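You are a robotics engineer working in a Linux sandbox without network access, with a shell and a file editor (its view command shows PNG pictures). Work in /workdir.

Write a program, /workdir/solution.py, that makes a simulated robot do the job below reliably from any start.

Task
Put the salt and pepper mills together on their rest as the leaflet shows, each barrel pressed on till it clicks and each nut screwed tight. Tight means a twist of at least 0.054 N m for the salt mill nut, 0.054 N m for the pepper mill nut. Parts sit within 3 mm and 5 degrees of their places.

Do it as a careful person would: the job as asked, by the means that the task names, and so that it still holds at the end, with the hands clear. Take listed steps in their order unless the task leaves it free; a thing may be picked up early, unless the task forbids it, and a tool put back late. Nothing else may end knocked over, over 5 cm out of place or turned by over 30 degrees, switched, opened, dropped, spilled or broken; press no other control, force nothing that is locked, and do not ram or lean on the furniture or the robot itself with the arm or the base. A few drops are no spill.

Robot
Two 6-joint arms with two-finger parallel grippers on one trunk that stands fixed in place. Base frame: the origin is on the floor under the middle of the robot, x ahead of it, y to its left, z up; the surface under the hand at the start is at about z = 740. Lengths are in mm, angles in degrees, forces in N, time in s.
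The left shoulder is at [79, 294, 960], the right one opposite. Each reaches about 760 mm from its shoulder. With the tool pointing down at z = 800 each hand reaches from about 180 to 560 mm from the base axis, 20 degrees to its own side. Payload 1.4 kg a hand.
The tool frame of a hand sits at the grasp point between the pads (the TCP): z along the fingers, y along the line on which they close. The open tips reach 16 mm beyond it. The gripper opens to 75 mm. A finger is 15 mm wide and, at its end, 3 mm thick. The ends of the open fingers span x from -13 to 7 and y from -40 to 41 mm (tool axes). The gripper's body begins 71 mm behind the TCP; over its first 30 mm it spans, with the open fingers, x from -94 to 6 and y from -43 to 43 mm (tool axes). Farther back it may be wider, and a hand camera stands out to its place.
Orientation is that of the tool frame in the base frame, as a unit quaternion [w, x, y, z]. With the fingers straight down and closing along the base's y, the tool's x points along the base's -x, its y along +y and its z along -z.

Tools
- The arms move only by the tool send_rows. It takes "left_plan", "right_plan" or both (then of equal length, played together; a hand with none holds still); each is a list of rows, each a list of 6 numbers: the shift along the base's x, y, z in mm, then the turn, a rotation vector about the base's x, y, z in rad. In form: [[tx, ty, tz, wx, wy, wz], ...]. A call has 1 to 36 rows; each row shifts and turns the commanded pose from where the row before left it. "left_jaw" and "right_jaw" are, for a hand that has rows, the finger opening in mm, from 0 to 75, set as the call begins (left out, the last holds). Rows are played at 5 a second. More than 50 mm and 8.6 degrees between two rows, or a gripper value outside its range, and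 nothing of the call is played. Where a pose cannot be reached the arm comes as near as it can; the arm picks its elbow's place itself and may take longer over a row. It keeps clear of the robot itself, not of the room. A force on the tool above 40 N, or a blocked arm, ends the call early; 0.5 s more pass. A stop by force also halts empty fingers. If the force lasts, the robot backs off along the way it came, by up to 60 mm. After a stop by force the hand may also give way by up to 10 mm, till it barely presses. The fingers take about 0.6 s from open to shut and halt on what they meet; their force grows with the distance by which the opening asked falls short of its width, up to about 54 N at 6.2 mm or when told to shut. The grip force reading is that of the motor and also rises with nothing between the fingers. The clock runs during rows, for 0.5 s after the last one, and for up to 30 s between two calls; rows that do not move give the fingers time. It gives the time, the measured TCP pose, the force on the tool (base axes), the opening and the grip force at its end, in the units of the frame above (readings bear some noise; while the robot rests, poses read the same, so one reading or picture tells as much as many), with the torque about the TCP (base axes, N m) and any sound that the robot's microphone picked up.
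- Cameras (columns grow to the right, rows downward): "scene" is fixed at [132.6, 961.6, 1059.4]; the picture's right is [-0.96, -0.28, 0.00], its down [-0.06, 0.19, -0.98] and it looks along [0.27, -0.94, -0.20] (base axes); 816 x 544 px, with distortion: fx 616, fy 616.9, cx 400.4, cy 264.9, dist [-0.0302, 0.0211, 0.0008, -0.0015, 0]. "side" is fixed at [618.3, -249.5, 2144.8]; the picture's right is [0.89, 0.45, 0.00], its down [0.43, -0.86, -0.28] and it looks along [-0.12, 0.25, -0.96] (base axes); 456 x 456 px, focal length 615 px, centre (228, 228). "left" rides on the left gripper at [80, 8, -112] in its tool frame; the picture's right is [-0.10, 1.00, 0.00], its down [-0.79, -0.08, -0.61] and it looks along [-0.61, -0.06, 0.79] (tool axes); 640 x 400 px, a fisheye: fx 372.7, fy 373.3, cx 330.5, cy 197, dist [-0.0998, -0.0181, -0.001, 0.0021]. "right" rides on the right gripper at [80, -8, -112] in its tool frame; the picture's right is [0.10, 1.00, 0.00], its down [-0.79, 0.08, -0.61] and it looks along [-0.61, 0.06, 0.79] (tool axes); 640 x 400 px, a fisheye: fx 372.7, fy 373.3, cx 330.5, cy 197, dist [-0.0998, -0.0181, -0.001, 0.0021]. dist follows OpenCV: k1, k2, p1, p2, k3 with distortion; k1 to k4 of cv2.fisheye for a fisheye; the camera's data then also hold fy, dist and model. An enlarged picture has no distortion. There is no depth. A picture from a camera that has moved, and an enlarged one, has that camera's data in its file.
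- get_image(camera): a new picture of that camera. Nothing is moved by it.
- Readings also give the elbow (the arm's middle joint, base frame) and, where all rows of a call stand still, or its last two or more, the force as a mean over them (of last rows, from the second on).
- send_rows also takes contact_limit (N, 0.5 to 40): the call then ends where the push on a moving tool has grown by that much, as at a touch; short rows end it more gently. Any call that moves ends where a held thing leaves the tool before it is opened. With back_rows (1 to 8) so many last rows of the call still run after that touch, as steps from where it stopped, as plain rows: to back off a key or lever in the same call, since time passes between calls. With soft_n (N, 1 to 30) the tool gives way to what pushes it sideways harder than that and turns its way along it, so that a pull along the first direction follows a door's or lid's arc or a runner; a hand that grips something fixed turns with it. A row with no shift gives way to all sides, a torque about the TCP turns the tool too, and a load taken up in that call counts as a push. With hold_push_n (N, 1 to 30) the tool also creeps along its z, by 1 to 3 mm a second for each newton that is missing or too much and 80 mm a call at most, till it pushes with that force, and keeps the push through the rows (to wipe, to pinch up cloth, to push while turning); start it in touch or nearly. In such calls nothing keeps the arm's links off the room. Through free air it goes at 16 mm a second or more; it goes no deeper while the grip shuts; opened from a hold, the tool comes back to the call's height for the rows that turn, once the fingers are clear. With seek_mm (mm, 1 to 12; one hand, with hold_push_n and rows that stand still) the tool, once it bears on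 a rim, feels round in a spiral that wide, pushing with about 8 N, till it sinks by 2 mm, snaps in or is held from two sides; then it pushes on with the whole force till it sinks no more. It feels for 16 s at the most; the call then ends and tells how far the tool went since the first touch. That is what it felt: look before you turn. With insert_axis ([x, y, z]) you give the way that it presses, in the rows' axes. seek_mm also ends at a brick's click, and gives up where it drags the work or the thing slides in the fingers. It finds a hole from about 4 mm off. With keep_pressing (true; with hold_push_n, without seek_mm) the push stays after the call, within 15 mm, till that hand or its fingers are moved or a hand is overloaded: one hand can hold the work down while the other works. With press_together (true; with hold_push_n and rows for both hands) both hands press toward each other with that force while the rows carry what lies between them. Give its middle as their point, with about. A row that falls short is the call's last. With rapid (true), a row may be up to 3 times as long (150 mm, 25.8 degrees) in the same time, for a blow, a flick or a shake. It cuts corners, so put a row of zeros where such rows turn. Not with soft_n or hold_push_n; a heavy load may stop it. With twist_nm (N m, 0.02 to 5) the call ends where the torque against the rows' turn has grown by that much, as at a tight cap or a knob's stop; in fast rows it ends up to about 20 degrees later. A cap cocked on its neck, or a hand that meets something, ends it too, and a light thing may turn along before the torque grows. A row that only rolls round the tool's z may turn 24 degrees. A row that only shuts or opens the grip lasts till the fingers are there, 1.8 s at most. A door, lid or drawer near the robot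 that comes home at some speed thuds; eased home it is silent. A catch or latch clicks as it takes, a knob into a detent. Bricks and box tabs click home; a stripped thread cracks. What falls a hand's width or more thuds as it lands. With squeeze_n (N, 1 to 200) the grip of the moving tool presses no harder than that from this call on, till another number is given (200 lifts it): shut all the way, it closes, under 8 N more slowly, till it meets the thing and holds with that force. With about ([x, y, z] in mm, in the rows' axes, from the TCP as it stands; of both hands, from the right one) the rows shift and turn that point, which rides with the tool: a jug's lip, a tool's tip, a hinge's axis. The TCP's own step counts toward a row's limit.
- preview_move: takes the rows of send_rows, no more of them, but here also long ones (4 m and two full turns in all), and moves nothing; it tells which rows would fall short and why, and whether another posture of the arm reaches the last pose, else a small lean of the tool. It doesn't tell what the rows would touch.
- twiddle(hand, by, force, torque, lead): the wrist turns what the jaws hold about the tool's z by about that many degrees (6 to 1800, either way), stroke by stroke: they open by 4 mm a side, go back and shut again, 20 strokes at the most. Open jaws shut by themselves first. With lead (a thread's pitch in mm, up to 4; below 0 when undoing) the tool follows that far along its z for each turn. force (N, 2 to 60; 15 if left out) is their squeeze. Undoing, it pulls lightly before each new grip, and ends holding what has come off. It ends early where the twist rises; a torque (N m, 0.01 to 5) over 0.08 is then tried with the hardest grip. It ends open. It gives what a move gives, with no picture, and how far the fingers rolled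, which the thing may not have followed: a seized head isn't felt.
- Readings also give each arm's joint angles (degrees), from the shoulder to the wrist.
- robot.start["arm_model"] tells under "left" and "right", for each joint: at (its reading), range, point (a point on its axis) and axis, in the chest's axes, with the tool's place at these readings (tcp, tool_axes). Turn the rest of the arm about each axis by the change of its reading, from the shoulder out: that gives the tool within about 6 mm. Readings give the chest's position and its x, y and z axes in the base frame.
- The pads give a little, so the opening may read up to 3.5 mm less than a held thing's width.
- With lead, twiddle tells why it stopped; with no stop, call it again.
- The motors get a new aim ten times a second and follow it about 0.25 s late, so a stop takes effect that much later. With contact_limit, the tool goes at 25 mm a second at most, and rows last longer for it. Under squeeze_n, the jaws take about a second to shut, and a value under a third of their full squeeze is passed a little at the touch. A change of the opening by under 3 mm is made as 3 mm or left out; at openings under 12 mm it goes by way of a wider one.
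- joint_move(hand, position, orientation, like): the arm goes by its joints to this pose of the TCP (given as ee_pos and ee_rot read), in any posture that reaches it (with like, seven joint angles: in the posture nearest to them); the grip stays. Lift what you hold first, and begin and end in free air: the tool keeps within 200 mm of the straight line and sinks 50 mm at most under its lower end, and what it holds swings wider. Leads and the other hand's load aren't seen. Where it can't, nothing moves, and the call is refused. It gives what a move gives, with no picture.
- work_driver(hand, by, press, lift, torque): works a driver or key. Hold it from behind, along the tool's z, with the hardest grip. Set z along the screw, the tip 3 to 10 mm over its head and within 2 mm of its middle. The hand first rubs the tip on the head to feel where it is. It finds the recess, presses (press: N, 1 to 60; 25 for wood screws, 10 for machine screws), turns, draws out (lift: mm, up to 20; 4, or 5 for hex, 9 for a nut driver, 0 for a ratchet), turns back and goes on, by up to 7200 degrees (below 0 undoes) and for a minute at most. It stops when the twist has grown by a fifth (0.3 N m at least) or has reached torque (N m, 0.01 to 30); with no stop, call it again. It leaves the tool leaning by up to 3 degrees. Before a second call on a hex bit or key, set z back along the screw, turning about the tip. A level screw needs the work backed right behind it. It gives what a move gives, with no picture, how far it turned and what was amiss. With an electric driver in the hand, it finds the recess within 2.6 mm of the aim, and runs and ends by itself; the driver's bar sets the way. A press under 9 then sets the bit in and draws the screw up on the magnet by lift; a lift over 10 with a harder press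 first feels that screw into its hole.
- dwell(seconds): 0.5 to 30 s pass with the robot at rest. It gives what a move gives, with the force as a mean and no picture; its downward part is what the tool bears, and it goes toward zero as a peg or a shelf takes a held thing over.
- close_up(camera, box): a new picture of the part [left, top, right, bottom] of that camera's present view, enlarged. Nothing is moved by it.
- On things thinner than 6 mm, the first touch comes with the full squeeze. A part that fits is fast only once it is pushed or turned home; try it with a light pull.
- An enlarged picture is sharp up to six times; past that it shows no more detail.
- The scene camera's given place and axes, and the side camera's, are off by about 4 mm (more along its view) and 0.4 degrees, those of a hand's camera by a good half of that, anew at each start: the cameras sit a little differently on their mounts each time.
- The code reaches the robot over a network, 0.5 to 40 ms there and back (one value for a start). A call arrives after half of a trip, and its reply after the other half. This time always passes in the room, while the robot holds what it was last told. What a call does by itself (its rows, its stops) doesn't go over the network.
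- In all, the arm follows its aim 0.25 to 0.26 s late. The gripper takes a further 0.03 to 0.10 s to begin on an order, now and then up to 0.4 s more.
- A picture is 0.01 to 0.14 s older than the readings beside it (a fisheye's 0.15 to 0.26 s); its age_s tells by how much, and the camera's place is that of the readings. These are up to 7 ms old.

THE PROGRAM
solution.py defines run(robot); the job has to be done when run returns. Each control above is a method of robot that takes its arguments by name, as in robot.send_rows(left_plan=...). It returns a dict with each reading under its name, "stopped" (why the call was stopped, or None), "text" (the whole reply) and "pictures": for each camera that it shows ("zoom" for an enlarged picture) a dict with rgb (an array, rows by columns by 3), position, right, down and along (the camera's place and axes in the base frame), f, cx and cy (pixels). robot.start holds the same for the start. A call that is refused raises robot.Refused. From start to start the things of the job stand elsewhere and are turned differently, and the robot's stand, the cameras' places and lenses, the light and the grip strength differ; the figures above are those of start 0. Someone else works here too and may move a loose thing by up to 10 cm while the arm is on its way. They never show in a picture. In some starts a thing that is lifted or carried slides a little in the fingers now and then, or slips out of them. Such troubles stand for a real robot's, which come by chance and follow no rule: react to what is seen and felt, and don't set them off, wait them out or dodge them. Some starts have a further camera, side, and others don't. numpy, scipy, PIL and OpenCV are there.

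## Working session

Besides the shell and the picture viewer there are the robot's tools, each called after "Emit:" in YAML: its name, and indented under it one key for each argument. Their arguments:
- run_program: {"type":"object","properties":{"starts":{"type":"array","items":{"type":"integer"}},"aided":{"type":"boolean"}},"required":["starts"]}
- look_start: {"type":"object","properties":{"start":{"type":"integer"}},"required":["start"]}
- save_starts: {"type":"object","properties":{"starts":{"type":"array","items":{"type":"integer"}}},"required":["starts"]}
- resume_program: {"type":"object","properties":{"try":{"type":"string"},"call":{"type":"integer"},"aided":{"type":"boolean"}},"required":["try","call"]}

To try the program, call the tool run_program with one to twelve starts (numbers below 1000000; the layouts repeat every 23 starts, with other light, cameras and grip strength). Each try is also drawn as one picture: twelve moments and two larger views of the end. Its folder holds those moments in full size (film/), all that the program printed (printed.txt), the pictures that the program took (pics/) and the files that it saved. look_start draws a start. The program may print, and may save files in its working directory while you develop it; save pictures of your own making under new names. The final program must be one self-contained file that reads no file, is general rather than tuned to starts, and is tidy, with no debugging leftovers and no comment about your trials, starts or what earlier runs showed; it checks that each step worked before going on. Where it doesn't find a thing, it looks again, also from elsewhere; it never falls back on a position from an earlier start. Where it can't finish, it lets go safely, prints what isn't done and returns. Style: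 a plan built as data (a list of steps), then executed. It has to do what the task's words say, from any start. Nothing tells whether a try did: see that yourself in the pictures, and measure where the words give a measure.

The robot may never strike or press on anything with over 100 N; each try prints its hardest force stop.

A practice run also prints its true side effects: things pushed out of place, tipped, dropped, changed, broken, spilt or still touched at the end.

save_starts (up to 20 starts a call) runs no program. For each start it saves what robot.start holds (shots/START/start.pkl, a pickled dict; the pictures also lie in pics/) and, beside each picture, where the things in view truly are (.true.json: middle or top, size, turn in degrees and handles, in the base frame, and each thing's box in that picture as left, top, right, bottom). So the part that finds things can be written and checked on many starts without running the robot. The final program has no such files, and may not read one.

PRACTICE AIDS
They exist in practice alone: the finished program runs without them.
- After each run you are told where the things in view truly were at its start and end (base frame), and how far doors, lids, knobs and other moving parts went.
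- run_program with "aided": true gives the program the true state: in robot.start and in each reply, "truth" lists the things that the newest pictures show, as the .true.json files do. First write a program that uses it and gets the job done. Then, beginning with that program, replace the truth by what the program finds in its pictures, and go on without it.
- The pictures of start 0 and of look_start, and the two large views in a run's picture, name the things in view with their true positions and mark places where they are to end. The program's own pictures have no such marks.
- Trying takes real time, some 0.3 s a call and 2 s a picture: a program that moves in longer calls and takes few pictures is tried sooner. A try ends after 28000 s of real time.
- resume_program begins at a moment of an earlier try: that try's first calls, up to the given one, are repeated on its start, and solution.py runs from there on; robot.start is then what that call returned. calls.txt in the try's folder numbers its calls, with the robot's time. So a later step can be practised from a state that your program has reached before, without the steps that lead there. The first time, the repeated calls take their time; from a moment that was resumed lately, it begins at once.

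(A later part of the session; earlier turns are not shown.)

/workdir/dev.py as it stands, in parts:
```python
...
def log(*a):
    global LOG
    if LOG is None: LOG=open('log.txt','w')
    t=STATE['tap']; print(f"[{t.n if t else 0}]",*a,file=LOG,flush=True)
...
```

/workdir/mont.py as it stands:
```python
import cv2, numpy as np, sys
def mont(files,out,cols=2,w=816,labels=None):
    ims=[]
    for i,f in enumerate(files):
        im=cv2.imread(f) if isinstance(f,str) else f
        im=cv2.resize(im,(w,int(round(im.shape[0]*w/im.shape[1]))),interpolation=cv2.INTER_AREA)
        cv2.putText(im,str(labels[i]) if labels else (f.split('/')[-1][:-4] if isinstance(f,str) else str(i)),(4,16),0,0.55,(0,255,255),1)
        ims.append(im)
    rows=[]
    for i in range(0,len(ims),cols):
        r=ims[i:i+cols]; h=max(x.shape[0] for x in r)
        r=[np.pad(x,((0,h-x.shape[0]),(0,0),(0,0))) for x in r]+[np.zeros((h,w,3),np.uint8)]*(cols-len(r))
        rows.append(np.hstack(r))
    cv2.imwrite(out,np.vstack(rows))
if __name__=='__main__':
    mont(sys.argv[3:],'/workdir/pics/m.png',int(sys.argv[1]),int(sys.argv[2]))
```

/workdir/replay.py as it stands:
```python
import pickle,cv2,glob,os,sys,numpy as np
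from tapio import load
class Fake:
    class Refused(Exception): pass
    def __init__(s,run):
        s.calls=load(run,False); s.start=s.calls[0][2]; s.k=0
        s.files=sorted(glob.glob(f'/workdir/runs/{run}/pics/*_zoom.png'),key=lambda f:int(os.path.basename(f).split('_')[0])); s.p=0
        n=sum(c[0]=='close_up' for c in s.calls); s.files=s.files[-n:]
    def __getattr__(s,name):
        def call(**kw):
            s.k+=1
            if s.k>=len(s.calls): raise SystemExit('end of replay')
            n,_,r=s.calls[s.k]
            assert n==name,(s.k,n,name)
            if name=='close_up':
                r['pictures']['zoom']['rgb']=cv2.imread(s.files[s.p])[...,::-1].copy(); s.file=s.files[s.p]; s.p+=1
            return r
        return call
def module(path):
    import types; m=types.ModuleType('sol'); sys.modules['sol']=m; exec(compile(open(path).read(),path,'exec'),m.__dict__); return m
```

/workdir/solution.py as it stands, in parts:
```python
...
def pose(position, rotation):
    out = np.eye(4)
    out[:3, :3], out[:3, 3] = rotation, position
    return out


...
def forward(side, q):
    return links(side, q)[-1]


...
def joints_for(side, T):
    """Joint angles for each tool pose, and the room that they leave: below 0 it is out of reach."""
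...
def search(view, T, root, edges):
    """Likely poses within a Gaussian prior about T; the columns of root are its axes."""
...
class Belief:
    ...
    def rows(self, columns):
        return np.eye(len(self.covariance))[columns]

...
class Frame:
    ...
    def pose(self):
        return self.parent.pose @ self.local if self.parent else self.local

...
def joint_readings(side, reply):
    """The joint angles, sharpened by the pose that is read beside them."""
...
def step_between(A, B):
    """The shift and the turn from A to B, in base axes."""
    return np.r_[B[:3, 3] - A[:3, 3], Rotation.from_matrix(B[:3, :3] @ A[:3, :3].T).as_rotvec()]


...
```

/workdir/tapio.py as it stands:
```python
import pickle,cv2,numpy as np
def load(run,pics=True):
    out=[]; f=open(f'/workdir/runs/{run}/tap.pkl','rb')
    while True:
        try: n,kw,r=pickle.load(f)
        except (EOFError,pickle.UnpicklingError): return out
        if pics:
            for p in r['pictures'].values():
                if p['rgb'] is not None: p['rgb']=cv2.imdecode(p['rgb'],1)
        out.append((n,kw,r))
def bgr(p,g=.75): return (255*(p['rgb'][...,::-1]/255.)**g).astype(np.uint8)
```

```bash
cd /workdir; for s in 0 2 3 5 8 9 18; do echo "--- $s"; grep -E "^\[[0-9]+\] (met|SEATED [a-z]* barrel|press|!! send_rows None heard)" runs/021_start$s/log.txt | awk '/SEATED/&&!f{f=1; print p} f{print} {p=$0}' | sed -E 's/TRUE.*(barrel\([^)]*\)).*/\1/' | cut -c1-120 | head -11; done; python3 mont.py 4 400 runs/021_start5/v/{092,093,103,107}.jpg runs/021_start5/film/*11*.png 2>&1 | tail -1; ls runs/021_start5/film
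```

```text
--- 0
[265] met 6.929089459089141
[269] SEATED salt barrel [ 1.  -1.1  6.5] tilt 4.6 barrel(406.0,15.0,823.0 y89.0 t5)
[298] met 5.283768150623246
[302] SEATED salt barrel [ 1.3 -1.4  6.1] tilt 0.6 barrel(407.0,17.0,822.0 y100.0 t1)
[312] press 5 [-1.1  0.2 -1.7] [ 1.3 -1.3  5.2 20.   0.  20. ]
[313] press 10 [-9.2  6.5 -5.4] [ -1.    1.6   7.9 -30.   60.    0. ]
[314] press 15 [-12.    8.2  -6.7] [ -0.4   0.3  13.7  20.  -30.  -20. ]
[315] press 20 [-12.8   8.8  -8. ] [  0.5  -0.5  17.6  10.  -10.   20. ]
[316] press 25 [-12.8   9.   -9.5] [  0.   -0.2  21.9  30.  -80.   20. ]
[317] press 30 [-14.   10.1 -12.1] [  0.1  -0.3  26.4  20.  -70.  -40. ]
[318] press 35 [-14.8  10.8 -16.5] [   1.    -1.5   30.9   30.  -100.     0. ]
--- 2
[341] met 5.410620769361458
[345] SEATED salt barrel [-0.2 -0.7  6.8] tilt 6.7 barrel(505.0,121.0,821.0 y-142.0 t7)
[379] met 2.770577718260256
[383] SEATED salt barrel [ 0.1 -0.3  7.6] tilt 5.0 barrel(507.0,115.0,821.0 y-141.0 t8)
[417] met 5.5301016772396
[421] SEATED salt barrel [ 0.3 -0.1  6.9] tilt 3.7 barrel(504.0,116.0,822.0 y-140.0 t4)
[440] press 5 [-1.6 -0.3  3.5] [  0.6  -0.    9.  -50.  160.  -70. ]
[441] press 10 [-3.  -0.8  2.2] [  -0.     0.4   12.8 -110.   230.     0. ]
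[442] press 15 [-4.5 -1.9  1.3] [   0.2    0.5   17.6 -120.   290.    30. ]
[443] press 20 [-6.2 -3.4  0.1] [  -1.     0.2   22.  -220.   340.    10. ]
[444] press 25 [-11.1  -6.4  -3.6] [  -0.1   -0.3   26.3 -230.   440.   -10. ]
--- 3
[285] met 5.705875429206003
[289] SEATED salt barrel [ 0.5 -0.   7.1] tilt 1.3 barrel(357.0,-45.0,822.0 y139.0 t2)
[301] press 5 [ 0.5 -0.9 -1.7] [ 0.1  0.3  3.5  0.  30.  10. ]
[302] press 10 [-1.4 -2.7 -4. ] [ -1.   -0.3   7.4 -40.   10.  -20. ]
[303] press 15 [-5.9 -5.9 -7.3] [ -1.2  -0.4  11.9 -40.  -10.  -20. ]
[304] press 20 [-6.2 -6.  -7.8] [ -0.2  -0.1  17.4 -60.    0.  -10. ]
[305] press 25 [-6.5 -6.3 -8.1] [ -0.4   0.3  22.7   0.  -20.    0. ]
[306] press 30 [ -7.9  -8.  -10.3] [  0.    0.2  26.9 -10.  -20.   50. ]
[307] press 35 [ -8.7  -9.1 -14.2] [ -0.9   0.3  29.1  50.  -10.  -20. ]
[310] SEATED salt barrel [ 0.8 -0.5  3.7] tilt 7.0 barrel(354.0,-48.0,818.0 y139.0 t7)
[321] press 5 [-0.1 -1.2 -2.4] [  1.1   0.4   4.2 -60.    0.  -10. ]
--- 5
[266] met 6.105713755232159
[270] SEATED salt barrel [ 0.3 -0.4  6.6] tilt 0.6 barrel(489.0,137.0,822.0 y167.0 t1)
[301] press 5 [ 6.8 -2.7 -0.9] [  2.7  -0.2   6.3  30.  -80.  -10. ]
[302] press 10 [ 6.7 -2.2 -2.5] [   1.2    0.5    7.9   10.  -120.    30. ]
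[303] press 15 [ 8.7 -2.4 -4.8] [   1.5    1.1   11.2  -20.  -190.    20. ]
[304] press 20 [ 9.  -2.5 -5.9] [  1.7   0.1  17.6 -10.  -80.   30. ]
[305] press 25 [ 7.3 -2.2 -8.7] [   1.     0.3   21.6  -20.  -100.    40. ]
[306] press 30 [  6.6  -2.2 -10.9] [   1.6    0.4   25.4  -60.  -150.     0. ]
[307] press 35 [  5.2  -2.  -14.8] [   2.9    0.2   30.2  -40.  -110.    40. ]
[311] SEATED salt barrel [-0.3  0.1  8.1] tilt 16.1 barrel(480.0,146.0,821.0 y156.0 t16)
[319] press 5 [ 3.2 -1.1 -1.6] [  1.4  -0.    4.3 -10.  -70.   30. ]
--- 8
[284] met 5.4029335912237
[288] SEATED salt barrel [ 0.9 -0.2  6.5] tilt 8.1 barrel(489.0,81.0,821.0 y151.0 t8)
[318] met 4.962319569341503
[322] SEATED salt barrel [ 1.3 -0.2  8. ] tilt 1.1 barrel(485.0,85.0,823.0 y141.0 t1)
[330] press 5 [-1.6 -0.2 -2.2] [  0.6  -0.5   5.8  10.   30.  -30. ]
[331] press 10 [-0.6 -0.4 -3.4] [ -0.9   0.5   9.1 -50.    0.  -20. ]
[332] press 15 [-8.9  4.3 -8.5] [-1.   0.4 13.6 20.  30.  10. ]
[333] press 20 [-7.5  3.9 -9.5] [ 0.2 -0.7 18.2 20.  10.  30. ]
[334] !! send_rows None heard: snap
[334] press 25 [ -3.9   2.4 -11.8] [ -0.3  -0.1  22.3  30.  -30.   20. ]
[335] press 30 [ -6.1   3.7 -15.1] [ -0.2  -0.3  26.7 -10.    0.   10. ]
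--- 9
[319] met 5.465559341196808
[323] SEATED pepper barrel [0.2 0.5 6.6] tilt 2.7 barrel(612.0,136.0,822.0 y131.0 t3)
[343] press 5 [-15.6   5.7 -22.6] [ -1.    0.2   2.2  50.  -10.   10. ]
[344] press 10 [-19.6   8.2 -27.3] [ -1.8   0.9   6.1 120.   10.  -40. ]
[345] press 15 [-21.2   9.4 -29.7] [ -1.5   0.4  11.  240.   20.    0. ]
[346] press 20 [-24.2  12.1 -32.2] [ -0.9  -0.2  15.6 320.  -30.   20. ]
[369] press 5 [4.7 2.8 1.3] [ -0.6   0.7   6.2  50.  -80.    0. ]
[370] press 10 [ 6.2  4.4 -1.7] [ -0.3   0.9  11.3  70.  -80.    0. ]
[371] press 15 [ 5.6  5.4 -3.3] [   0.3    0.5   16.5    0.  -120.     0. ]
[372] press 20 [ 3.8  5.9 -6.6] [  -0.6    1.    20.3  -10.  -140.   -10. ]
[393] press 5 [-3.2 -1.2 -4.8] [ -1.   -0.4   3.9 -60.  -40.   10. ]
--- 18
[410] met 6.089559072836096
[414] SEATED salt barrel [0.4 0.2 7.7] tilt 1.0 barrel(328.0,-29.0,822.0 y70.0 t2)
[422] press 5 [-3.5 -4.  -3.2] [ -0.7  -0.7   4.6 -10.  -20.   10. ]
[423] press 10 [ -9.4 -10.6  -6.1] [ -0.4  -0.2   9.5 -20.  -10.   30. ]
[424] press 15 [-10.1 -11.5  -7.5] [ -0.7  -0.8  13.1  70.  -40.   20. ]
[425] press 20 [-10.3 -11.4  -8.3] [  0.4   0.5  18.9  20.  -30.  -20. ]
[426] press 25 [-11.1 -12.2  -9.7] [   0.1    0.2   22.6  -20.  -120.    30. ]
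[427] press 30 [-12.4 -13.3 -12.5] [  0.2   0.6  26.8 -10.  -90.    0. ]
[428] press 35 [-13.4 -13.8 -15.2] [   1.1    1.1   30.2   50.  -110.    60. ]
[431] SEATED salt barrel [0.5 0.3 4.5] tilt 4.8 barrel(326.0,-32.0,819.0 y70.0 t5)
[440] press 5 [ 2.   3.3 -0.7] [  0.1   1.    5.5  20.  -30.  -10. ]
00_0s.png
01_28s.png
02_51s.png
03_90s.png
04_116s.png
05_149s.png
06_189s.png
07_240s.png
08_307s.png
09_432s.png
10_534s.png
11_647s.png
```

View /workdir/pics/m.png

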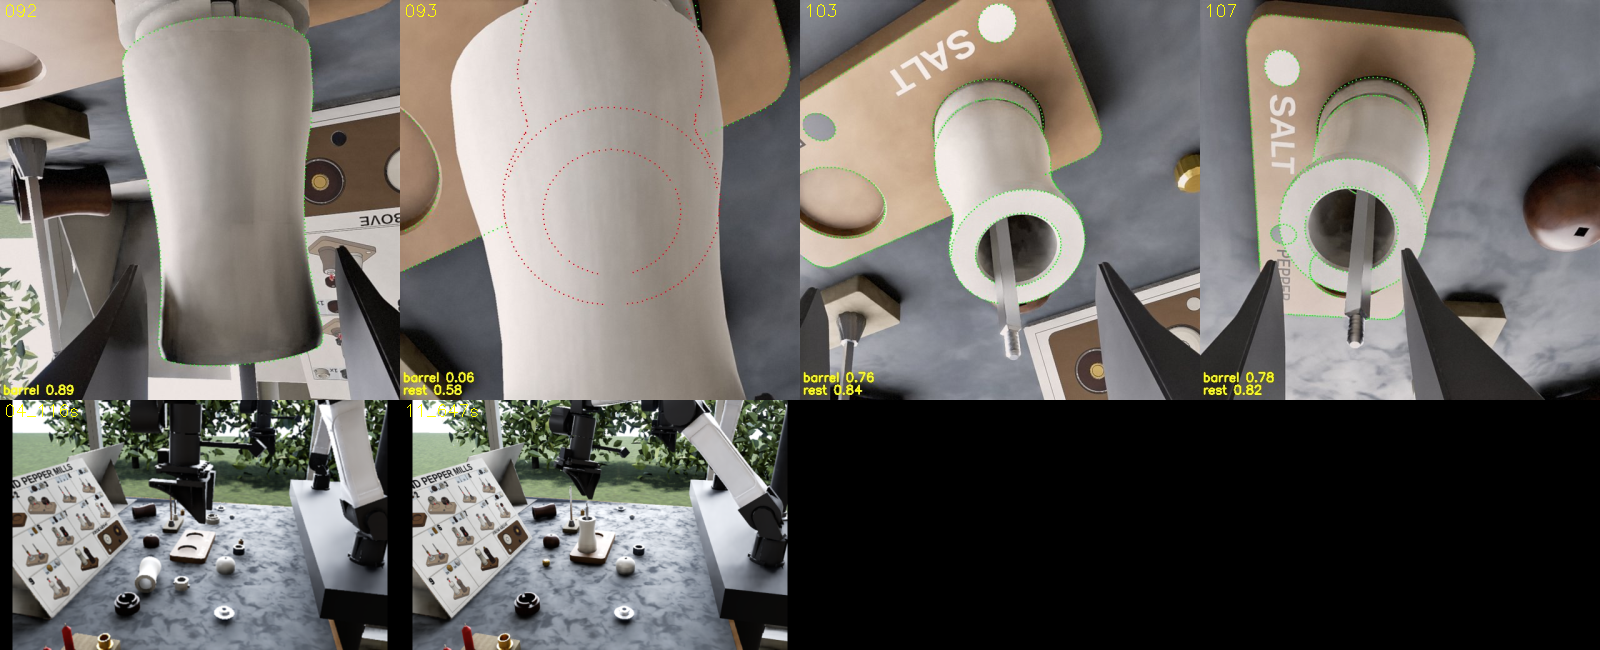

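```bash
cd /workdir; ls pics | head -50; grep -h "snap" -B3 -A3 runs/021_start{5,8,18}/log.txt | grep -v see | cut -c1-120
```

```text
a.png
m.png
m1.png
m2.png
[428] press 15 [-0.8 -0.6 -4.7] [  0.9  -0.3  12.6 -50.   70.    0. ]
[429] press 20 [-1.6 -1.1 -5.6] [  1.4  -0.2  17.5 -60.  100.   10. ]
[430] press 25 [-3.4 -0.7 -8.1] [  1.4   0.   21.9  10.  110.  -30. ]
[431] !! send_rows None heard: snap
[431] press 30 [ -3.6   0.2 -10.4] [  1.5   0.8  25.1 -40.  100.  -20. ]
[432] press 35 [ -4.1   1.1 -15.7] [  2.4   0.3  29.1  50.  220.  -40. ]
--
[331] press 10 [-0.6 -0.4 -3.4] [ -0.9   0.5   9.1 -50.    0.  -20. ]
[332] press 15 [-8.9  4.3 -8.5] [-1.   0.4 13.6 20.  30.  10. ]
[333] press 20 [-7.5  3.9 -9.5] [ 0.2 -0.7 18.2 20.  10.  30. ]
[334] !! send_rows None heard: snap
[334] press 25 [ -3.9   2.4 -11.8] [ -0.3  -0.1  22.3  30.  -30.   20. ]
[335] press 30 [ -6.1   3.7 -15.1] [ -0.2  -0.3  26.7 -10.    0.   10. ]
[336] press 35 [ -7.5   4.4 -19.1] [   0.4   -0.8   30.4 -100.   -30.    30. ]
--
[441] press 10 [ 1.2  3.7 -1.7] [  0.9   0.3  10.2  90.  -20.   30. ]
[442] press 15 [-2.1  7.7 -5.1] [  0.    1.1  14.8  20.   60.  -30. ]
[443] press 20 [-2.4  8.  -5.6] [ 0.4  0.1 19.4 50.  50.  20. ]
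[444] !! send_rows None heard: snap
[444] press 25 [-2.7  7.4 -8.2] [  1.1  -0.2  22.9  50.  110.  -20. ]
[445] press 30 [ -2.9   7.4 -11. ] [  2.1  -0.8  27.9 -80.  230.  -10. ]
[446] press 35 [ -3.7   7.8 -13.8] [   1.7   -0.5   31.5 -120.   270.   -10. ]
```

```bash
cd /workdir; cat > t_blk.py <<'E'
import pickle,sys,numpy as np
from replay import module
m=module('/workdir/solution.py'); from scipy.spatial.transform import Rotation
np.set_printoptions(precision=1,suppress=True,linewidth=200)
def calls(run):
    f=open(f'/workdir/runs/{run}/tap.pkl','rb'); n,k,r=pickle.load(f); sent={s:m.forward(s,m.joint_readings(s,r)) for s in m.SIDES}; i=0
    while True:
        try: n,k,r=pickle.load(f)
        except EOFError: return
        i+=1
        if n!='send_rows': yield i,None,k,r,None,None; continue
        s='left' if 'left_plan' in k else 'right'; T=sent[s]; rows=k[s+'_plan']
        import re; g=re.search(r'stopped in row (\d+)',r['stopped'] or '')
        for row in rows[:int(g[1]) if g else None]: T=m.pose(T[:3,3]+row[:3],Rotation.from_rotvec(row[3:]).as_matrix()@T[:3,:3])
        q=m.joint_readings(s,r); yield i,s,k,r,T,q
        sent[s]=m.forward(s,q) if r['stopped'] else T
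if __name__=='__main__':
  for run in sys.argv[1:]:
    prev=None; shown=0
    for i,s,k,r,T,q in calls(run):
        if not s: continue
        M=m.forward(s,q); d=m.step_between(M,T)
        line=f"{i} {s} pitch {np.degrees(np.arccos(-M[2,2])):.0f} lag {np.linalg.norm(d[:3]):.0f}mm {np.degrees(np.linalg.norm(d[3:])):.0f}deg dq {np.degrees(m.joints_for(s,T)[0]-q)} F {r[s+'_force']}"
        if r['stopped'] and 'blocked' in r['stopped'] and shown<3: print(run,prev); print(run,line,'BLOCKED'); shown+=1
        if 'snap' in r['text']: print(run,line,'SNAP')
        prev=line
E
python3 t_blk.py 021_start{2,5,8,9,18}
```

```text
021_start2 445 left pitch 23 lag 119mm 19deg dq [ 0.   9.9  5.8  2.2  7.1 -2.1] F [-0.3, 0.0, 29.7]
021_start2 446 left pitch 26 lag 150mm 25deg dq [ 0.3 12.4  7.   4.1  9.5 -2.4] F [1.7, -1.8, 1.9] BLOCKED
021_start2 465 left pitch 31 lag 115mm 21deg dq [ 1.6  7.4  4.3  9.5 -2.4  1.5] F [-2.9, 1.5, 26.4]
021_start2 466 left pitch 33 lag 155mm 29deg dq [ 1.8  9.5  6.2 13.2 -4.1  1.5] F [0.5, 0.7, 1.1] BLOCKED
021_start2 481 left pitch 30 lag 133mm 25deg dq [-1.2  8.4  4.9 11.8  3.9 -1.2] F [-2.1, 0.6, 28.7]
021_start2 482 left pitch 32 lag 169mm 32deg dq [-1.2 10.5  6.4 15.3  5.3 -1.6] F [-0.3, 0.2, 1.5] BLOCKED
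021_start5 431 left pitch 14 lag 102mm 16deg dq [ 0.3  6.7  7.9  1.7  0.7 -0.3] F [1.7, 0.2, 26.2] SNAP
021_start8 334 left pitch 16 lag 90mm 15deg dq [-0.2  7.1  4.7  3.5  0.8 -0.4] F [-0.8, 0.4, 22.4] SNAP
021_start8 407 left pitch 10 lag 97mm 14deg dq [-0.   8.2  6.2 -0.6  0.9 -0.3] F [-1.0, 0.4, 27.1]
021_start8 408 left pitch 11 lag 122mm 18deg dq [-0.  10.4  7.6 -0.5  1.4 -0.5] F [2.2, -0.6, 1.6] BLOCKED
021_start8 424 left pitch 15 lag 94mm 15deg dq [0.4 7.9 4.7 2.9 0.9 0.1] F [-0.3, 0.5, 27.5]
021_start8 425 left pitch 16 lag 123mm 20deg dq [ 0.5 10.4  6.5  3.2  1.1 -0.1] F [0.0, -0.2, 2.6] BLOCKED
021_start8 443 left pitch 17 lag 85mm 15deg dq [-0.7  9.8  0.7  4.2 -1.2 -0.4] F [-3.2, 1.0, 28.1]
021_start8 444 left pitch 18 lag 114mm 19deg dq [-1.  12.3  2.5  4.1 -1.1 -0.7] F [-0.9, -1.2, 4.5] BLOCKED
021_start9 346 left pitch 37 lag 112mm 18deg dq [-0.2  6.4  3.9  7.9 -4.5  0.8] F [-0.5, 0.5, 16.3]
021_start9 347 left pitch 38 lag 151mm 25deg dq [-0.3  8.6  5.6 10.7 -6.7  1.6] F [-0.1, -0.5, 1.0] BLOCKED
021_start9 372 left pitch 35 lag 115mm 20deg dq [-0.4  7.1  4.4  8.2  2.3  1.1] F [-0.1, 1.2, 21.2]
021_start9 373 left pitch 37 lag 156mm 28deg dq [-0.1  9.3  6.1 11.4  4.8  1.3] F [0.2, 0.6, 3.1] BLOCKED
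021_start9 394 left pitch 59 lag 64mm 13deg dq [ 0.6  2.9  1.3  7.4  1.5 -2.4] F [-2.3, 0.2, 8.2]
021_start9 395 left pitch 61 lag 118mm 23deg dq [ 0.1  4.4  3.1 14.1  1.4 -3.5] F [-0.8, -0.5, -1.0] BLOCKED
021_start18 444 left pitch 12 lag 77mm 12deg dq [ 0.2  7.2  4.1  1.2 -0.8  0.4] F [1.4, 0.2, 23.3] SNAP
```

```bash
cd /workdir; cat > lr.sh <<'E'
#!/bin/bash
# lr.sh run from to [exclude]
awk -F'[][]' -v a=$2 -v b=$3 '$2>=a && $2<=b' /workdir/runs/$1/log.txt | grep -v "${4:-zzzz}" | sed -E 's/ +/ /g; s/\[ /[/g' | cut -c1-${5:-150}
E
chmod +x lr.sh; ./lr.sh 021_start4 120 152 "see rest"; echo; ./lr.sh 021_start7 212 246 "see rest"
```

```text
[120] lower -3.6 miss [0.4 0.5 3.2] F [-1.3 -0.3 3.1]
[121] lower -6.1 miss [0.2 0.4 5.7] F [-0.7 -1.3 3.8]
[122] lower -8.6 miss [0.1 0.4 7.9] F [-1.9 -1.4 4.9]
[122] met -0.73385218181852
[126] v64 r see foot 0.64 s1 n470 d[0.4 0.1 0.4 0. -0.2] 
[126] key 165.0 now 164.5 peak 24 next 11 world -149.7
[126] SEATED salt foot [0.4 0.1 0.3] tilt 0.1 TRUE rest(480.0,-70.0,750.0 y-90.0 t0) foot(490.0,-20.0,767.0 y30.0 t0)
[126] ===== 5 fit the salt mill's shaft clock 184 real 312 cpu 52
[126] PLAN shaft at [530.8 -338.2 830.5] right pitch 24 bearing 200 pick 0.1 total 0.1
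[128] v65 r see shaft 0.73 s16 n395 d[-0.5 -0.6 -1.7 1.3 5.7] 
[128] key 88.0 now 88.0 peak 15 next 6 world 162.4
[128] PLAN shaft at [538. -339.9 829.3] right pitch 24 bearing 210 pick 0.0 total 0.0
[130] v66 r see shaft 0.72 s2 n421 d[-0.1 0.1 -0.1 -0.2 -0. ] 
[130] key 86.5 now 86.0 peak 17 next 8 world 160.9
[132] v67 r see shaft 0.76 s5 n389 d[0.1 0.2 -0.4 -0.2 0.1] 
[132] key 85.5 now 85.0 peak 16 next 10 world 160.0
[140] grip shaft 7.0 force [0.6 0. 0.1] pads on part [-0.1 0.9 70.3]
[142] v68 r see shaft 0.70 s4 n207 d[-0.3 -0.3 0. -0.3 0.4] 
[142] key 84.5 now 2.5 peak 19 next 17 world 160.2
[142] place 0.016030874387814652 True [485.7 -26.6 755.9]
[144] v69 r see shaft 0.20 s6 n172 d[0.5 3.2 -0.5 1.9 -0.3] MOVED
[144] v69 r see foot 0.54 s10 n311 d[1. 0.8 -0.5 0. -0.2] 
[144] key 165.0 now 179.0 peak 21 next 9 world -149.7
[145] v70 r see shaft 0.23 s7 n174 d[1.1 4.1 1.3 2.6 -0.7] MOVED
[146] v71 r see shaft 0.13 s0 n171 d[-0.1 0.1 0. 0.1 0.1] 
[146] TROUBLE the shaft is not where it should be
[149] v72 r see shaft 0.24 s7 n172 d[1.4 4. 0.9 2.5 -0.9] MOVED
[150] v73 r see shaft 0.14 s1 n174 d[-0.1 0.2 0. 0.2 0.1] 
[150] TROUBLE a pose is beyond the reach of the right arm

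[212] v76 l see sleeve 0.69 s0 n191 d[0.2 -0.1 0.5 -0.1 -0.2] 
[212] v76 l see shaft 0.64 s3 n120 d[-0.9 0.4 -3.2 -1.5 1.4] MOVED
[212] line_up miss [-3.9 -6.3 3.4] turn [-0.1 -0.6 -0. ]
[214] lower 137.0 miss [1.4 0.9 0.7] F [0.6 -0.3 0.3]
[215] lower 132.0 miss [1.3 1.8 0.2] F [1.6 -0.6 0.3]
[216] lower 129.5 miss [1.9 1.4 2.4] F [-1.1 0.7 0.1]
[217] lower 127.0 miss [-0.3 -0.8 1.1] F [3.2 -3.4 0.2]
[218] lower 124.5 miss [-0.1 -0.8 0.4] F [1.5 -2.3 0. ]
[219] lower 122.0 miss [-1. 0.4 -2.5] F [2.3 0.8 0.7]
[220] lower 119.5 miss [-0.3 -0.2 -0.4] F [2. -1.1 0.5]
[221] lower 117.0 miss [-0.3 0.4 0.6] F [-2.7 3.3 -0.4]
[222] lower 114.5 miss [0.3 -1. 3.8] F [2.5 -2.7 0.9]
[223] lower 112.0 miss [0.3 -0.8 4.1] F [1.1 -1.7 0.8]
[224] lower 109.5 miss [-0.8 0.4 -0.9] F [1.5 -2.5 1.2]
[225] lower 107.0 miss [-0.8 0.6 -1. ] F [1.6 -0.7 -0.2]
[226] lower 20.5 miss [1.2 -1.2 6.7] F [0.6 0.2 -0.9]
[227] lower 18.0 miss [-0.3 0.7 3.5] F [-1.4 1.1 -0.1]
[228] lower 15.5 miss [0.1 0.5 5.4] F [-0.8 1. 0.9]
[229] lower 13.0 miss [0.3 -0.3 6. ] F [0.1 0.5 1.1]
[230] lower 10.5 miss [0.5 -0.3 6.2] F [0.5 1. 0.2]
[231] lower 8.0 miss [1.1 -0.2 6.4] F [0.8 0.3 0.6]
[232] lower 5.5 miss [1.7 -0.4 7.1] F [-0.2 0.7 0.8]
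[233] lower 3.0 miss [2.3 -0.2 8.1] F [0.2 0.8 0.8]
[234] lower 0.5 miss [2.5 -0.3 10.7] F [2. -1.1 2.1]
[235] lower -2.0 miss [2.9 0. 13. ] F [-0.1 -0.3 3. ]
[236] lower -4.5 miss [3.4 0.1 15.2] F [-0.9 0.2 3.4]
[236] met 10.658598921394969
[240] v77 l see sleeve 0.24 s11 n135 d[1.7 -1.5 1.7 -0.2 2.2] MOVED
[241] v78 l see sleeve 0.32 s18 n165 d[1.4 2.3 -1.2 -11. 21. ] MOVED
[241] TROUBLE the sleeve is not where it should be
[245] v79 l see sleeve 0.10 s2 n144 d[-0.6 -0.3 0.5 -0.1 0.2] 
[246] v80 l see sleeve 0.21 s13 n190 d[-1.7 -0.8 1.1 -11.1 -17.5] MOVED
```

```bash
cd /workdir; python3 mont.py 5 380 runs/021_start4/v/{067,068,069,070,071}.jpg runs/021_start7/v/{074,075,076,077,078}.jpg; ./lr.sh 021_start7 185 211 "see rest"
```

```text
[185] lower 0.1 miss [0.2 0.6 0.7] F [-0.4 -0.8 0.3]
[186] lower -2.4 miss [0.2 0.6 3.1] F [-0.9 -0.3 1. ]
[187] lower -4.9 miss [0. 0.6 5.3] F [-0.4 -2. 3.5]
[188] lower -7.4 miss [0.1 0.8 7.7] F [-0.9 -1.7 2.8]
[189] lower -9.9 miss [-0.2 1.3 10.1] F [-1.8 -1.8 3.5]
[190] lower -12.4 miss [-1.3 2.4 12.3] F [-1.6 -3.4 4.2]
[191] lower -14.9 miss [-1.4 2.5 14.6] F [-2.4 -3. 3.7]
[192] lower -17.4 miss [-1.2 2.6 16.9] F [-3. -3.7 4.9]
[192] met -0.5076714349542044
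[196] v70 r see ring 0.70 s7 n120 d[0.2 0.7 -0.1 -0.7 -0.5] 
[196] key 12.5 now 11.5 peak 28 next 12 world -40.7
[196] SEATED salt ring [-0.1 -1.4 0.4] tilt 0.6 TRUE foot(490.0,31.0,767.0 y-40.0 t0) shaft(491.0,31.0,829.0 y-51.0 t0) ring(490.0,31.0,780.0 y-40.0 t
[196] ===== 9 fit the salt mill's sleeve clock 241 real 359 cpu 48
[196] PLAN sleeve at [274.4 225.8 751.1] left pitch -24 bearing 310 pick 0.2 total 1.5
[199] v71 l see sleeve 0.84 s5 n229 d[2.9 -1.7 -0.8 -0.2 -0.1] 
[201] v72 l see sleeve 0.85 s2 n229 d[0.6 -0.5 -0.8 -0. 0.1] 
[204] grip sleeve 13.8 force [0.1 -0. 0.3] pads on part [1.3 -0.3 14.3]
[206] v73 l see sleeve 0.77 s0 n189 d[0. -0.1 -0.3 -0.3 -0.1] 
[206] place 1.3864333181394015 True [491.6 27.2 793.3]
[208] v74 l see sleeve 0.68 s0 n186 d[-0. -0. 0.2 -0. 0.1] 
[208] v74 l see shaft 0.63 s7 n330 d[0.1 -0.1 2.1 -0.5 0.2] 
[208] line_up miss [-1.5 -4.9 6.1] turn [0.2 -0.1 -0.5]
[210] v75 l see sleeve 0.69 s0 n188 d[0. -0. 0.1 -0.2 -0. ] 
[210] v75 l see shaft 0.71 s5 n263 d[0.1 0.9 1.3 -0.7 3.6] MOVED
[210] line_up miss [-10. -3.9 -3.1] turn [0.3 0. -0.1]
```

View /workdir/pics/m.png

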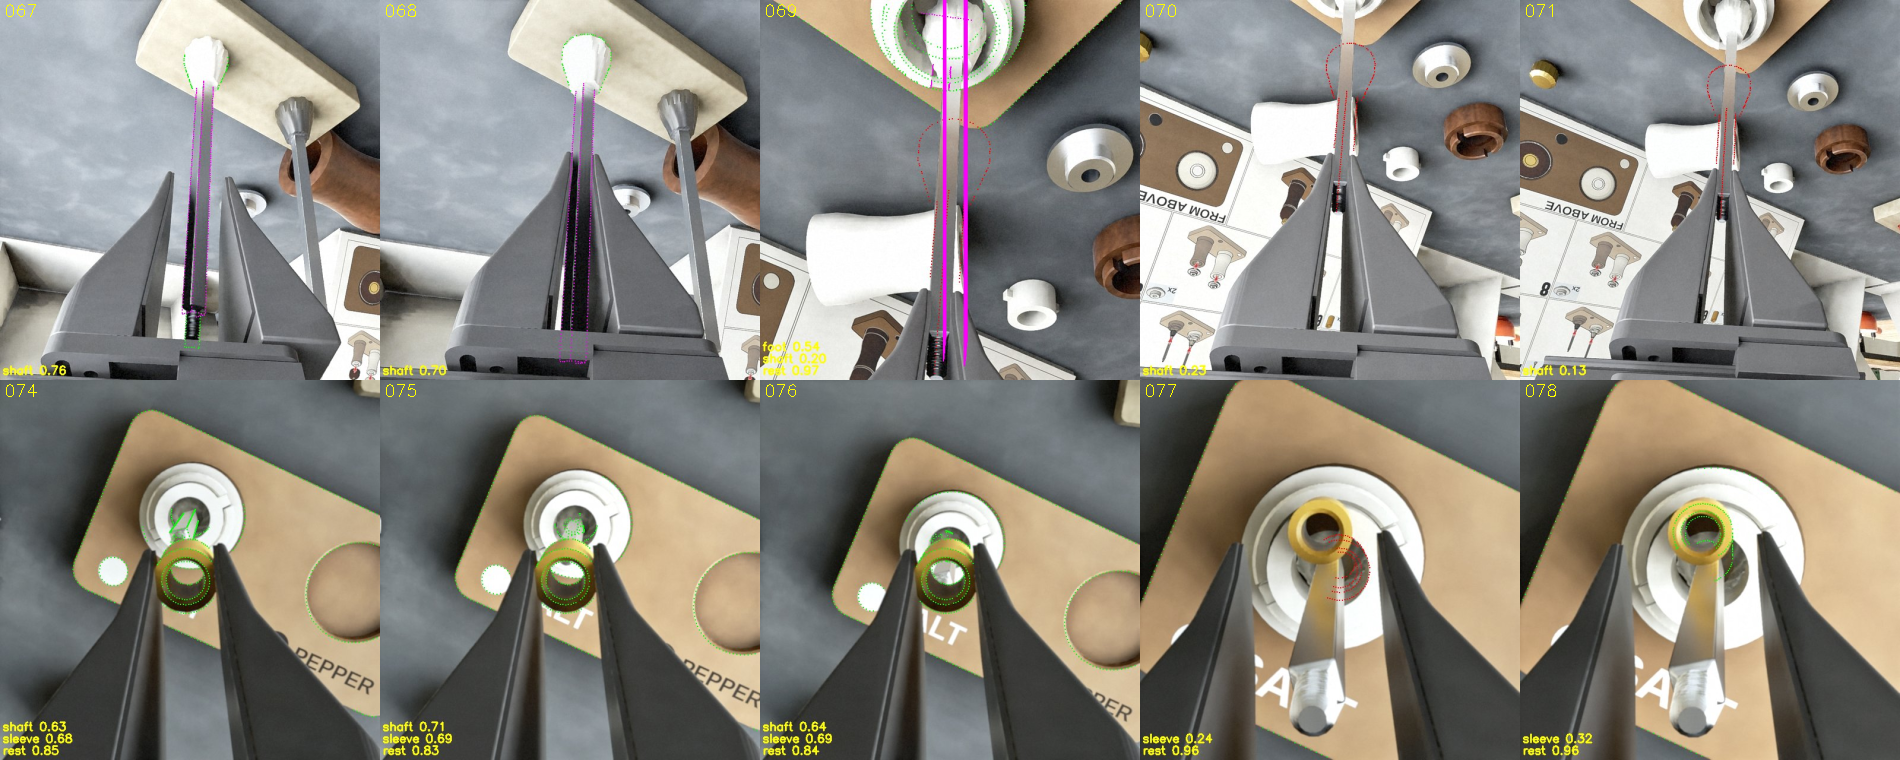

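```bash
cd /workdir; f="see rest\|key "; ./lr.sh 021_start18 205 234 "$f" 110 | grep -v lower; ./lr.sh 021_start18 235 365 "$f\|lower" 110 | grep -E "PLAN|TROUBLE|grip|line_up|shaft|wiggle|SEATED|met" | head -50
```

```text
[216] wiggle 122.0 -> 123.0 [-0.4 -0.2 0.5]
[217] wiggle 122.0 -> 115.7 [-0.1 -0.2 0.1]
[229] met 9.298332311909803
[233] v79 r see sleeve 0.24 s8 n85 d[-1.2 -1. -10.2 -1.9 0.4] MOVED
[234] v80 r see sleeve 0.25 s9 n102 d[-2.9 2.7 23.3 -1.9 -1.8] MOVED
[234] TROUBLE the sleeve is not where it should be
[241] v83 r see shaft 0.70 s3 n351 d[-0.3 -0.1 0.6 0.5 0.2] 
[243] v84 r see shaft 0.78 s1 n358 d[0. 0.2 1.8 1.1 -0.8] MOVED
[246] v86 r see shaft 0.73 s0 n369 d[0.1 0.3 0.3 0.2 -0.3] 
[248] v87 r see shaft 0.57 s6 n291 d[-0.2 0.8 -0.1 0.3 -0.1] 
[248] v87 r see shaft 0.73 s12 n398 d[0.7 0.1 -0.2 0.4 0. ] 
[249] PLAN sleeve at [479.8 84.3 747.5] left pitch -42 bearing 180 pick 6.7 total 8.0
[262] grip sleeve 13.0 force [-1.8 1. 3.3] pads on part [-1.2 2. 9.4]
[266] v92 l see shaft 0.85 s5 n73 d[-0.7 -0.4 -0.2 -0.5 0.5] 
[266] line_up miss [4. 0.1 0.4] turn [0.9 0.5 -0.1]
[268] v93 l see shaft 0.85 s5 n118 d[-0.5 -1.3 1.2 -2.2 0.8] MOVED
[268] line_up miss [0. -4.4 -6.6] turn [0.7 0.8 -0.1]
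[270] v94 l see shaft 0.79 s1 n188 d[-0.1 -0.6 -5.3 -0.8 -0.2] MOVED
[270] line_up miss [-1. -4.7 -2.2] turn [0.2 0. -0. ]
[287] wiggle 123.2 -> 125.4 [-0.3 -0.5 1.5]
[288] wiggle 123.2 -> 125.3 [-0.9 -0.4 1.5]
[288] TROUBLE the sleeve is held up 125 mm above its seat
[294] v96 l see shaft 0.71 s2 n65 d[0.7 -1.4 0.1 -2.8 -1.5] MOVED
[294] line_up miss [3.2 -3.3 5.4] turn [1.9 0.1 -0.1]
[296] v97 l see shaft 0.68 s0 n136 d[0. -0.1 -1.3 0.5 0.8] MOVED
[296] line_up miss [-2.5 3.5 -1.1] turn [1.4 0.3 0.1]
[298] line_up miss [-0.6 0.3 2.2] turn [-0.2 -0.1 0. ]
[321] wiggle 113.2 -> 114.4 [0.3 0.3 0.2]
[322] wiggle 113.2 -> 114.5 [0.6 -0.3 0.7]
[322] TROUBLE the sleeve is held up 114 mm above its seat
[339] PLAN sleeve at [310.2 170.4 751. ] left pitch -18 bearing 150 pick 0.1 total 0.9
[346] grip sleeve 13.8 force [-0.2 0.3 0.2] pads on part [1.2 -1.3 12.7]
[350] v104 l see shaft 0.67 s12 n281 d[-1.2 1.2 1.4 4.9 -0.2] MOVED
[350] line_up miss [1.8 16. 1.7] turn [0.2 0.1 0.3]
[352] v105 l see shaft 0.71 s9 n328 d[0.5 1.2 -1.5 0.9 -0.7] 
[352] line_up miss [1. 0.3 -0.1] turn [-0.1 -0.1 -0.2]
```

```bash
cd /workdir; f="see rest\|key "; ./lr.sh 021_start13 205 290 "$f" 120
```

```text
[205] v107 r see barrel 0.66 s7 n354 d[-2.2 -0.9 1.1 -0.1 0.1] 
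[205] v107 r see ring 0.73 s3 n164 d[-1.2 -1.4 1.7 0.1 -0.4] 
[205] v107 r see collar 0.63 s1 n243 d[-0.5 -0.9 1. -0.1 -0.3] 
[205] v107 r see nut 0.63 s1 n162 d[1.1 0.3 -1.6 0.2 0.2] 
[205] v107 r see sleeve 0.65 s1 n229 d[-1. -0.6 1.3 -0.2 -0. ] 
[205] v107 r see sleeve 0.60 s2 n228 d[-0.1 -0.3 0.1 -0.9 0.2] 
[207] v108 r see barrel 0.65 s4 n322 d[0.1 1.7 -1.9 0.1 0.1] 
[207] v108 r see head 0.88 s3 n85 d[-0.7 -0.6 0.1 0. 0.2] 
[207] v108 r see head 0.50 s3 n139 d[-0.6 -0.4 0.7 0. -0.1] 
[207] v108 r see foot 0.47 s4 n547 d[-1.2 -0.4 1.6 -0.3 -0. ] 
[207] v108 r see collar 0.55 s2 n241 d[-0.3 -0.3 0.4 -0.4 -0.5] 
[207] v108 r see nut 0.47 s1 n165 d[-1. 0.2 1.1 0.2 -0.3] 
[207] v108 r see nut 0.22 s12 n172 d[2.3 -28.6 0.3 0. 0. ] MOVED
[209] v109 r see foot 0.61 s2 n629 d[-0.4 0.5 -1.6 -0.2 -0.1] 
[209] v109 r see ring 0.75 s1 n104 d[0.2 -0.9 0.1 -0. -0.1] 
[209] v109 r see sleeve 0.60 s1 n225 d[-0.7 -0.4 0.7 -0.4 0.5] 
[211] v110 r see barrel 0.74 s1 n338 d[-0.3 -1.1 -0.3 -0.1 0.1] 
[211] v110 r see head 0.67 s1 n79 d[0.3 0.3 0. 0.1 0.1] 
[211] v110 r see shaft 0.73 s6 n383 d[0.7 -0.1 -0.8 -0.2 -0. ] 
[211] v110 r see shaft 0.69 s16 n397 d[0.6 -0.4 -0.3 0. -0.1] 
[211] v110 r see holder 0.97 s5 n112 d[-0.1 -0.2 -0.4 -0.1 0.1] 
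[214] v111 l see barrel 0.92 s1 n340 d[-0.4 -0. 0.2 0. 0.1] 
[214] v111 l see ring 0.78 s1 n188 d[-0.1 -0.1 0.4 -0.1 -0.1] 
[214] v111 l see nut 0.34 s15 n170 d[-8.7 31.2 1.6 -0. -0.1] MOVED
[214] v111 l see nut 0.42 s6 n168 d[-15.9 -9.8 -0.9 0.1 0.1] MOVED
[214] v111 l see sleeve 0.72 s1 n228 d[-0.1 -0.4 -0.3 -0.6 0. ] 
[215] v112 inspect foot 0.48 at [704.2 307. ] -> [('barrel', 0.49, 3.9), ('holder', 0.4, 2.7), ('foot', 0.37, 2.2)]
[216] v113 inspect foot 0.45 at [718.2 279.5] -> [('foot', 0.57, 4.6), ('holder', 0.49, 4.5), ('holder', 0.47, 4.0)]
[216] v113 l see foot 0.58 s1 n146 d[7.9 -0.1 -0.1 -0.4 0. ] MOVED
[216] right [-0.5 8.7 -5.9 0.1 -1.2 0.7] [0.2 0.8 -0.4 1. 3.6 0.9] [81.5 -9.4 -116. ]
[216] left [-10.3 4.4 -6.4 0.2 -0.9 0.4] [-0.1 0.2 -0.8 -1.4 -2.3 -2.1] [78.8 8.5 -113.5]
[216] ===== 4 fit the pepper mill's foot clock 417 real 552 cpu 102
[216] PLAN foot at [267.1 174.6 753.9] right pitch 18 bearing 240 pick 0.0 total 0.4
[219] v114 r see foot 0.74 s1 n564 d[-0.4 0.2 -0.5 0.1 0.1] 
[221] v115 r see foot 0.74 s1 n532 d[0.1 0.1 -0.5 0. 0.1] 
[229] grip foot 52.8 force [-0.5 -0.3 -0. ] pads on part [0.5 0.4 17.2]
[231] v116 r see foot 0.77 s1 n463 d[0.4 0.8 -0.2 0.3 0.1] 
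[231] place 0.33781518796528903 True [495. -127.8 756.2]
[234] v118 r see foot 0.77 s0 n472 d[0. 0.2 -0.2 0.1 0.1] 
[234] line_up miss [-1.1 -0.7 8. ] turn [-0.4 0. -0.4]
[235] lower 32.0 miss [-1.2 -1. -0. ] F [2.2 0.8 -0.9]
[236] lower 27.0 miss [-0.9 -0.7 -0.8] F [-2.9 -1.1 -0.2]
[237] lower 22.0 miss [-0.3 -0.4 1.1] F [2.2 0.3 0.3]
[238] lower 17.0 miss [-0.3 -0.3 0.1] F [2.1 1. 0. ]
[239] lower 12.0 miss [-1. -0.5 0.3] F [3.1 0.6 -0.7]
[240] lower 9.5 miss [-0. 0.1 1.1] F [-1.2 -0.6 -0.5]
[241] lower 7.0 miss [0.5 0.2 0.3] F [-1.1 0.7 0.4]
[242] lower 4.5 miss [1.7 0.7 2. ] F [0.4 -0.4 -1.4]
[243] lower 2.0 miss [1.4 0.6 3.7] F [-0.9 -0.9 2.1]
[244] lower -0.5 miss [1.9 0. 5.9] F [1.9 0.2 0.6]
[245] lower -3.0 miss [1.5 -0.1 7.2] F [-2. -0.6 2.4]
[246] lower -5.5 miss [1.3 -0.1 9.2] F [-0.3 -0.8 3.7]
[247] lower -8.0 miss [1.9 0.3 7.8] F [0.5 0.2 3.5]
[248] lower -10.5 miss [1.6 -0.2 10. ] F [-0.7 0.9 5.6]
[248] met -0.5041818594712595
[252] v119 r see foot 0.77 s4 n464 d[1.1 -0.5 0.3 0.1 0.2] 
[252] SEATED pepper foot [1.1 -0.3 0.2] tilt 0.3 TRUE foot(499.0,-132.0,767.0 y10.0 t0)
[252] ===== 6 fit the pepper mill's shaft clock 461 real 598 cpu 104
[252] PLAN shaft at [552.4 -257.8 827.9] right pitch 24 bearing 260 pick 0.1 total 0.1
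[254] v120 r see shaft 0.43 s1 n394 d[0.4 -0.4 0.1 0.1 -0.2] 
[256] v121 r see shaft 0.50 s4 n397 d[1.1 -0.6 0.1 -0.1 -0.2] 
[264] grip shaft 5.5 force [-0.7 -0.1 -0.1] pads on part [-0. -1.4 74.1]
[266] v122 r see shaft 0.78 s13 n170 d[1.2 0.2 -1.4 0.1 -0.2] 
[266] place 0.014101643985636573 True [495.1 -127.7 756.4]
[268] v123 r see shaft 0.70 s7 n172 d[0.5 -0.1 -0.8 -0.6 0.1] 
[268] v123 r see foot 0.71 s4 n423 d[-0. 0.5 -0.1 -0.1 -0.2] 
[268] line_up miss [1.3 -5.6 7.1] turn [-0.3 -0.1 -0.6]
[270] v124 r see shaft 0.70 s4 n166 d[0.5 -0. -0.5 -0.5 0. ] 
[270] v124 r see foot 0.70 s1 n412 d[-0.1 -0.2 0.1 -0.1 -0.1] 
[270] line_up miss [1.4 -2.8 0.7] turn [-0.4 0.2 -0.1]
[272] v125 r see shaft 0.70 s3 n164 d[0.5 -0. -0.6 -0.5 0. ] 
[272] v125 r see foot 0.70 s1 n413 d[-0.2 -0.1 0.4 -0.1 -0.1] 
[272] line_up miss [-3.4 -1.4 -4.7] turn [-0.5 0.7 0.2]
[274] lower 27.9 miss [-0.8 1. 1.6] F [-0.6 0.4 -1.5]
[275] lower 22.9 miss [1.6 1.8 5.1] F [-1.3 -0.4 -0.6]
[276] lower 17.9 miss [1.2 1.3 6. ] F [1.2 0.4 -0.7]
[277] lower 12.9 miss [-1. 0.3 4.7] F [-2.9 -1.1 -1.1]
[278] lower 10.4 miss [0.5 0.6 6.2] F [-1.1 -0.5 -0.6]
[279] lower 7.9 miss [-0.4 0.2 5.2] F [-2. -0.2 -0.3]
[280] lower 5.4 miss [-0.5 0.1 6.8] F [0.3 0. -0.4]
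[281] lower 2.9 miss [-0.9 -0.7 6.4] F [-0.4 0. -0.6]
[282] lower 0.4 miss [-0.5 -0.5 7.9] F [-1.2 -0.6 0.8]
[283] lower -2.1 miss [-0.4 -0.5 10.1] F [-0.7 0.3 3.5]
[284] lower -4.6 miss [0.1 -0.5 12.5] F [-0.1 1. 5.1]
[285] wiggle 7.8 -> 7.3 [2.6 0.7 -0.6]
[286] wiggle 7.8 -> 6.9 [0.1 0.3 0. ]
[286] TROUBLE the shaft is held up 7 mm above its seat
```

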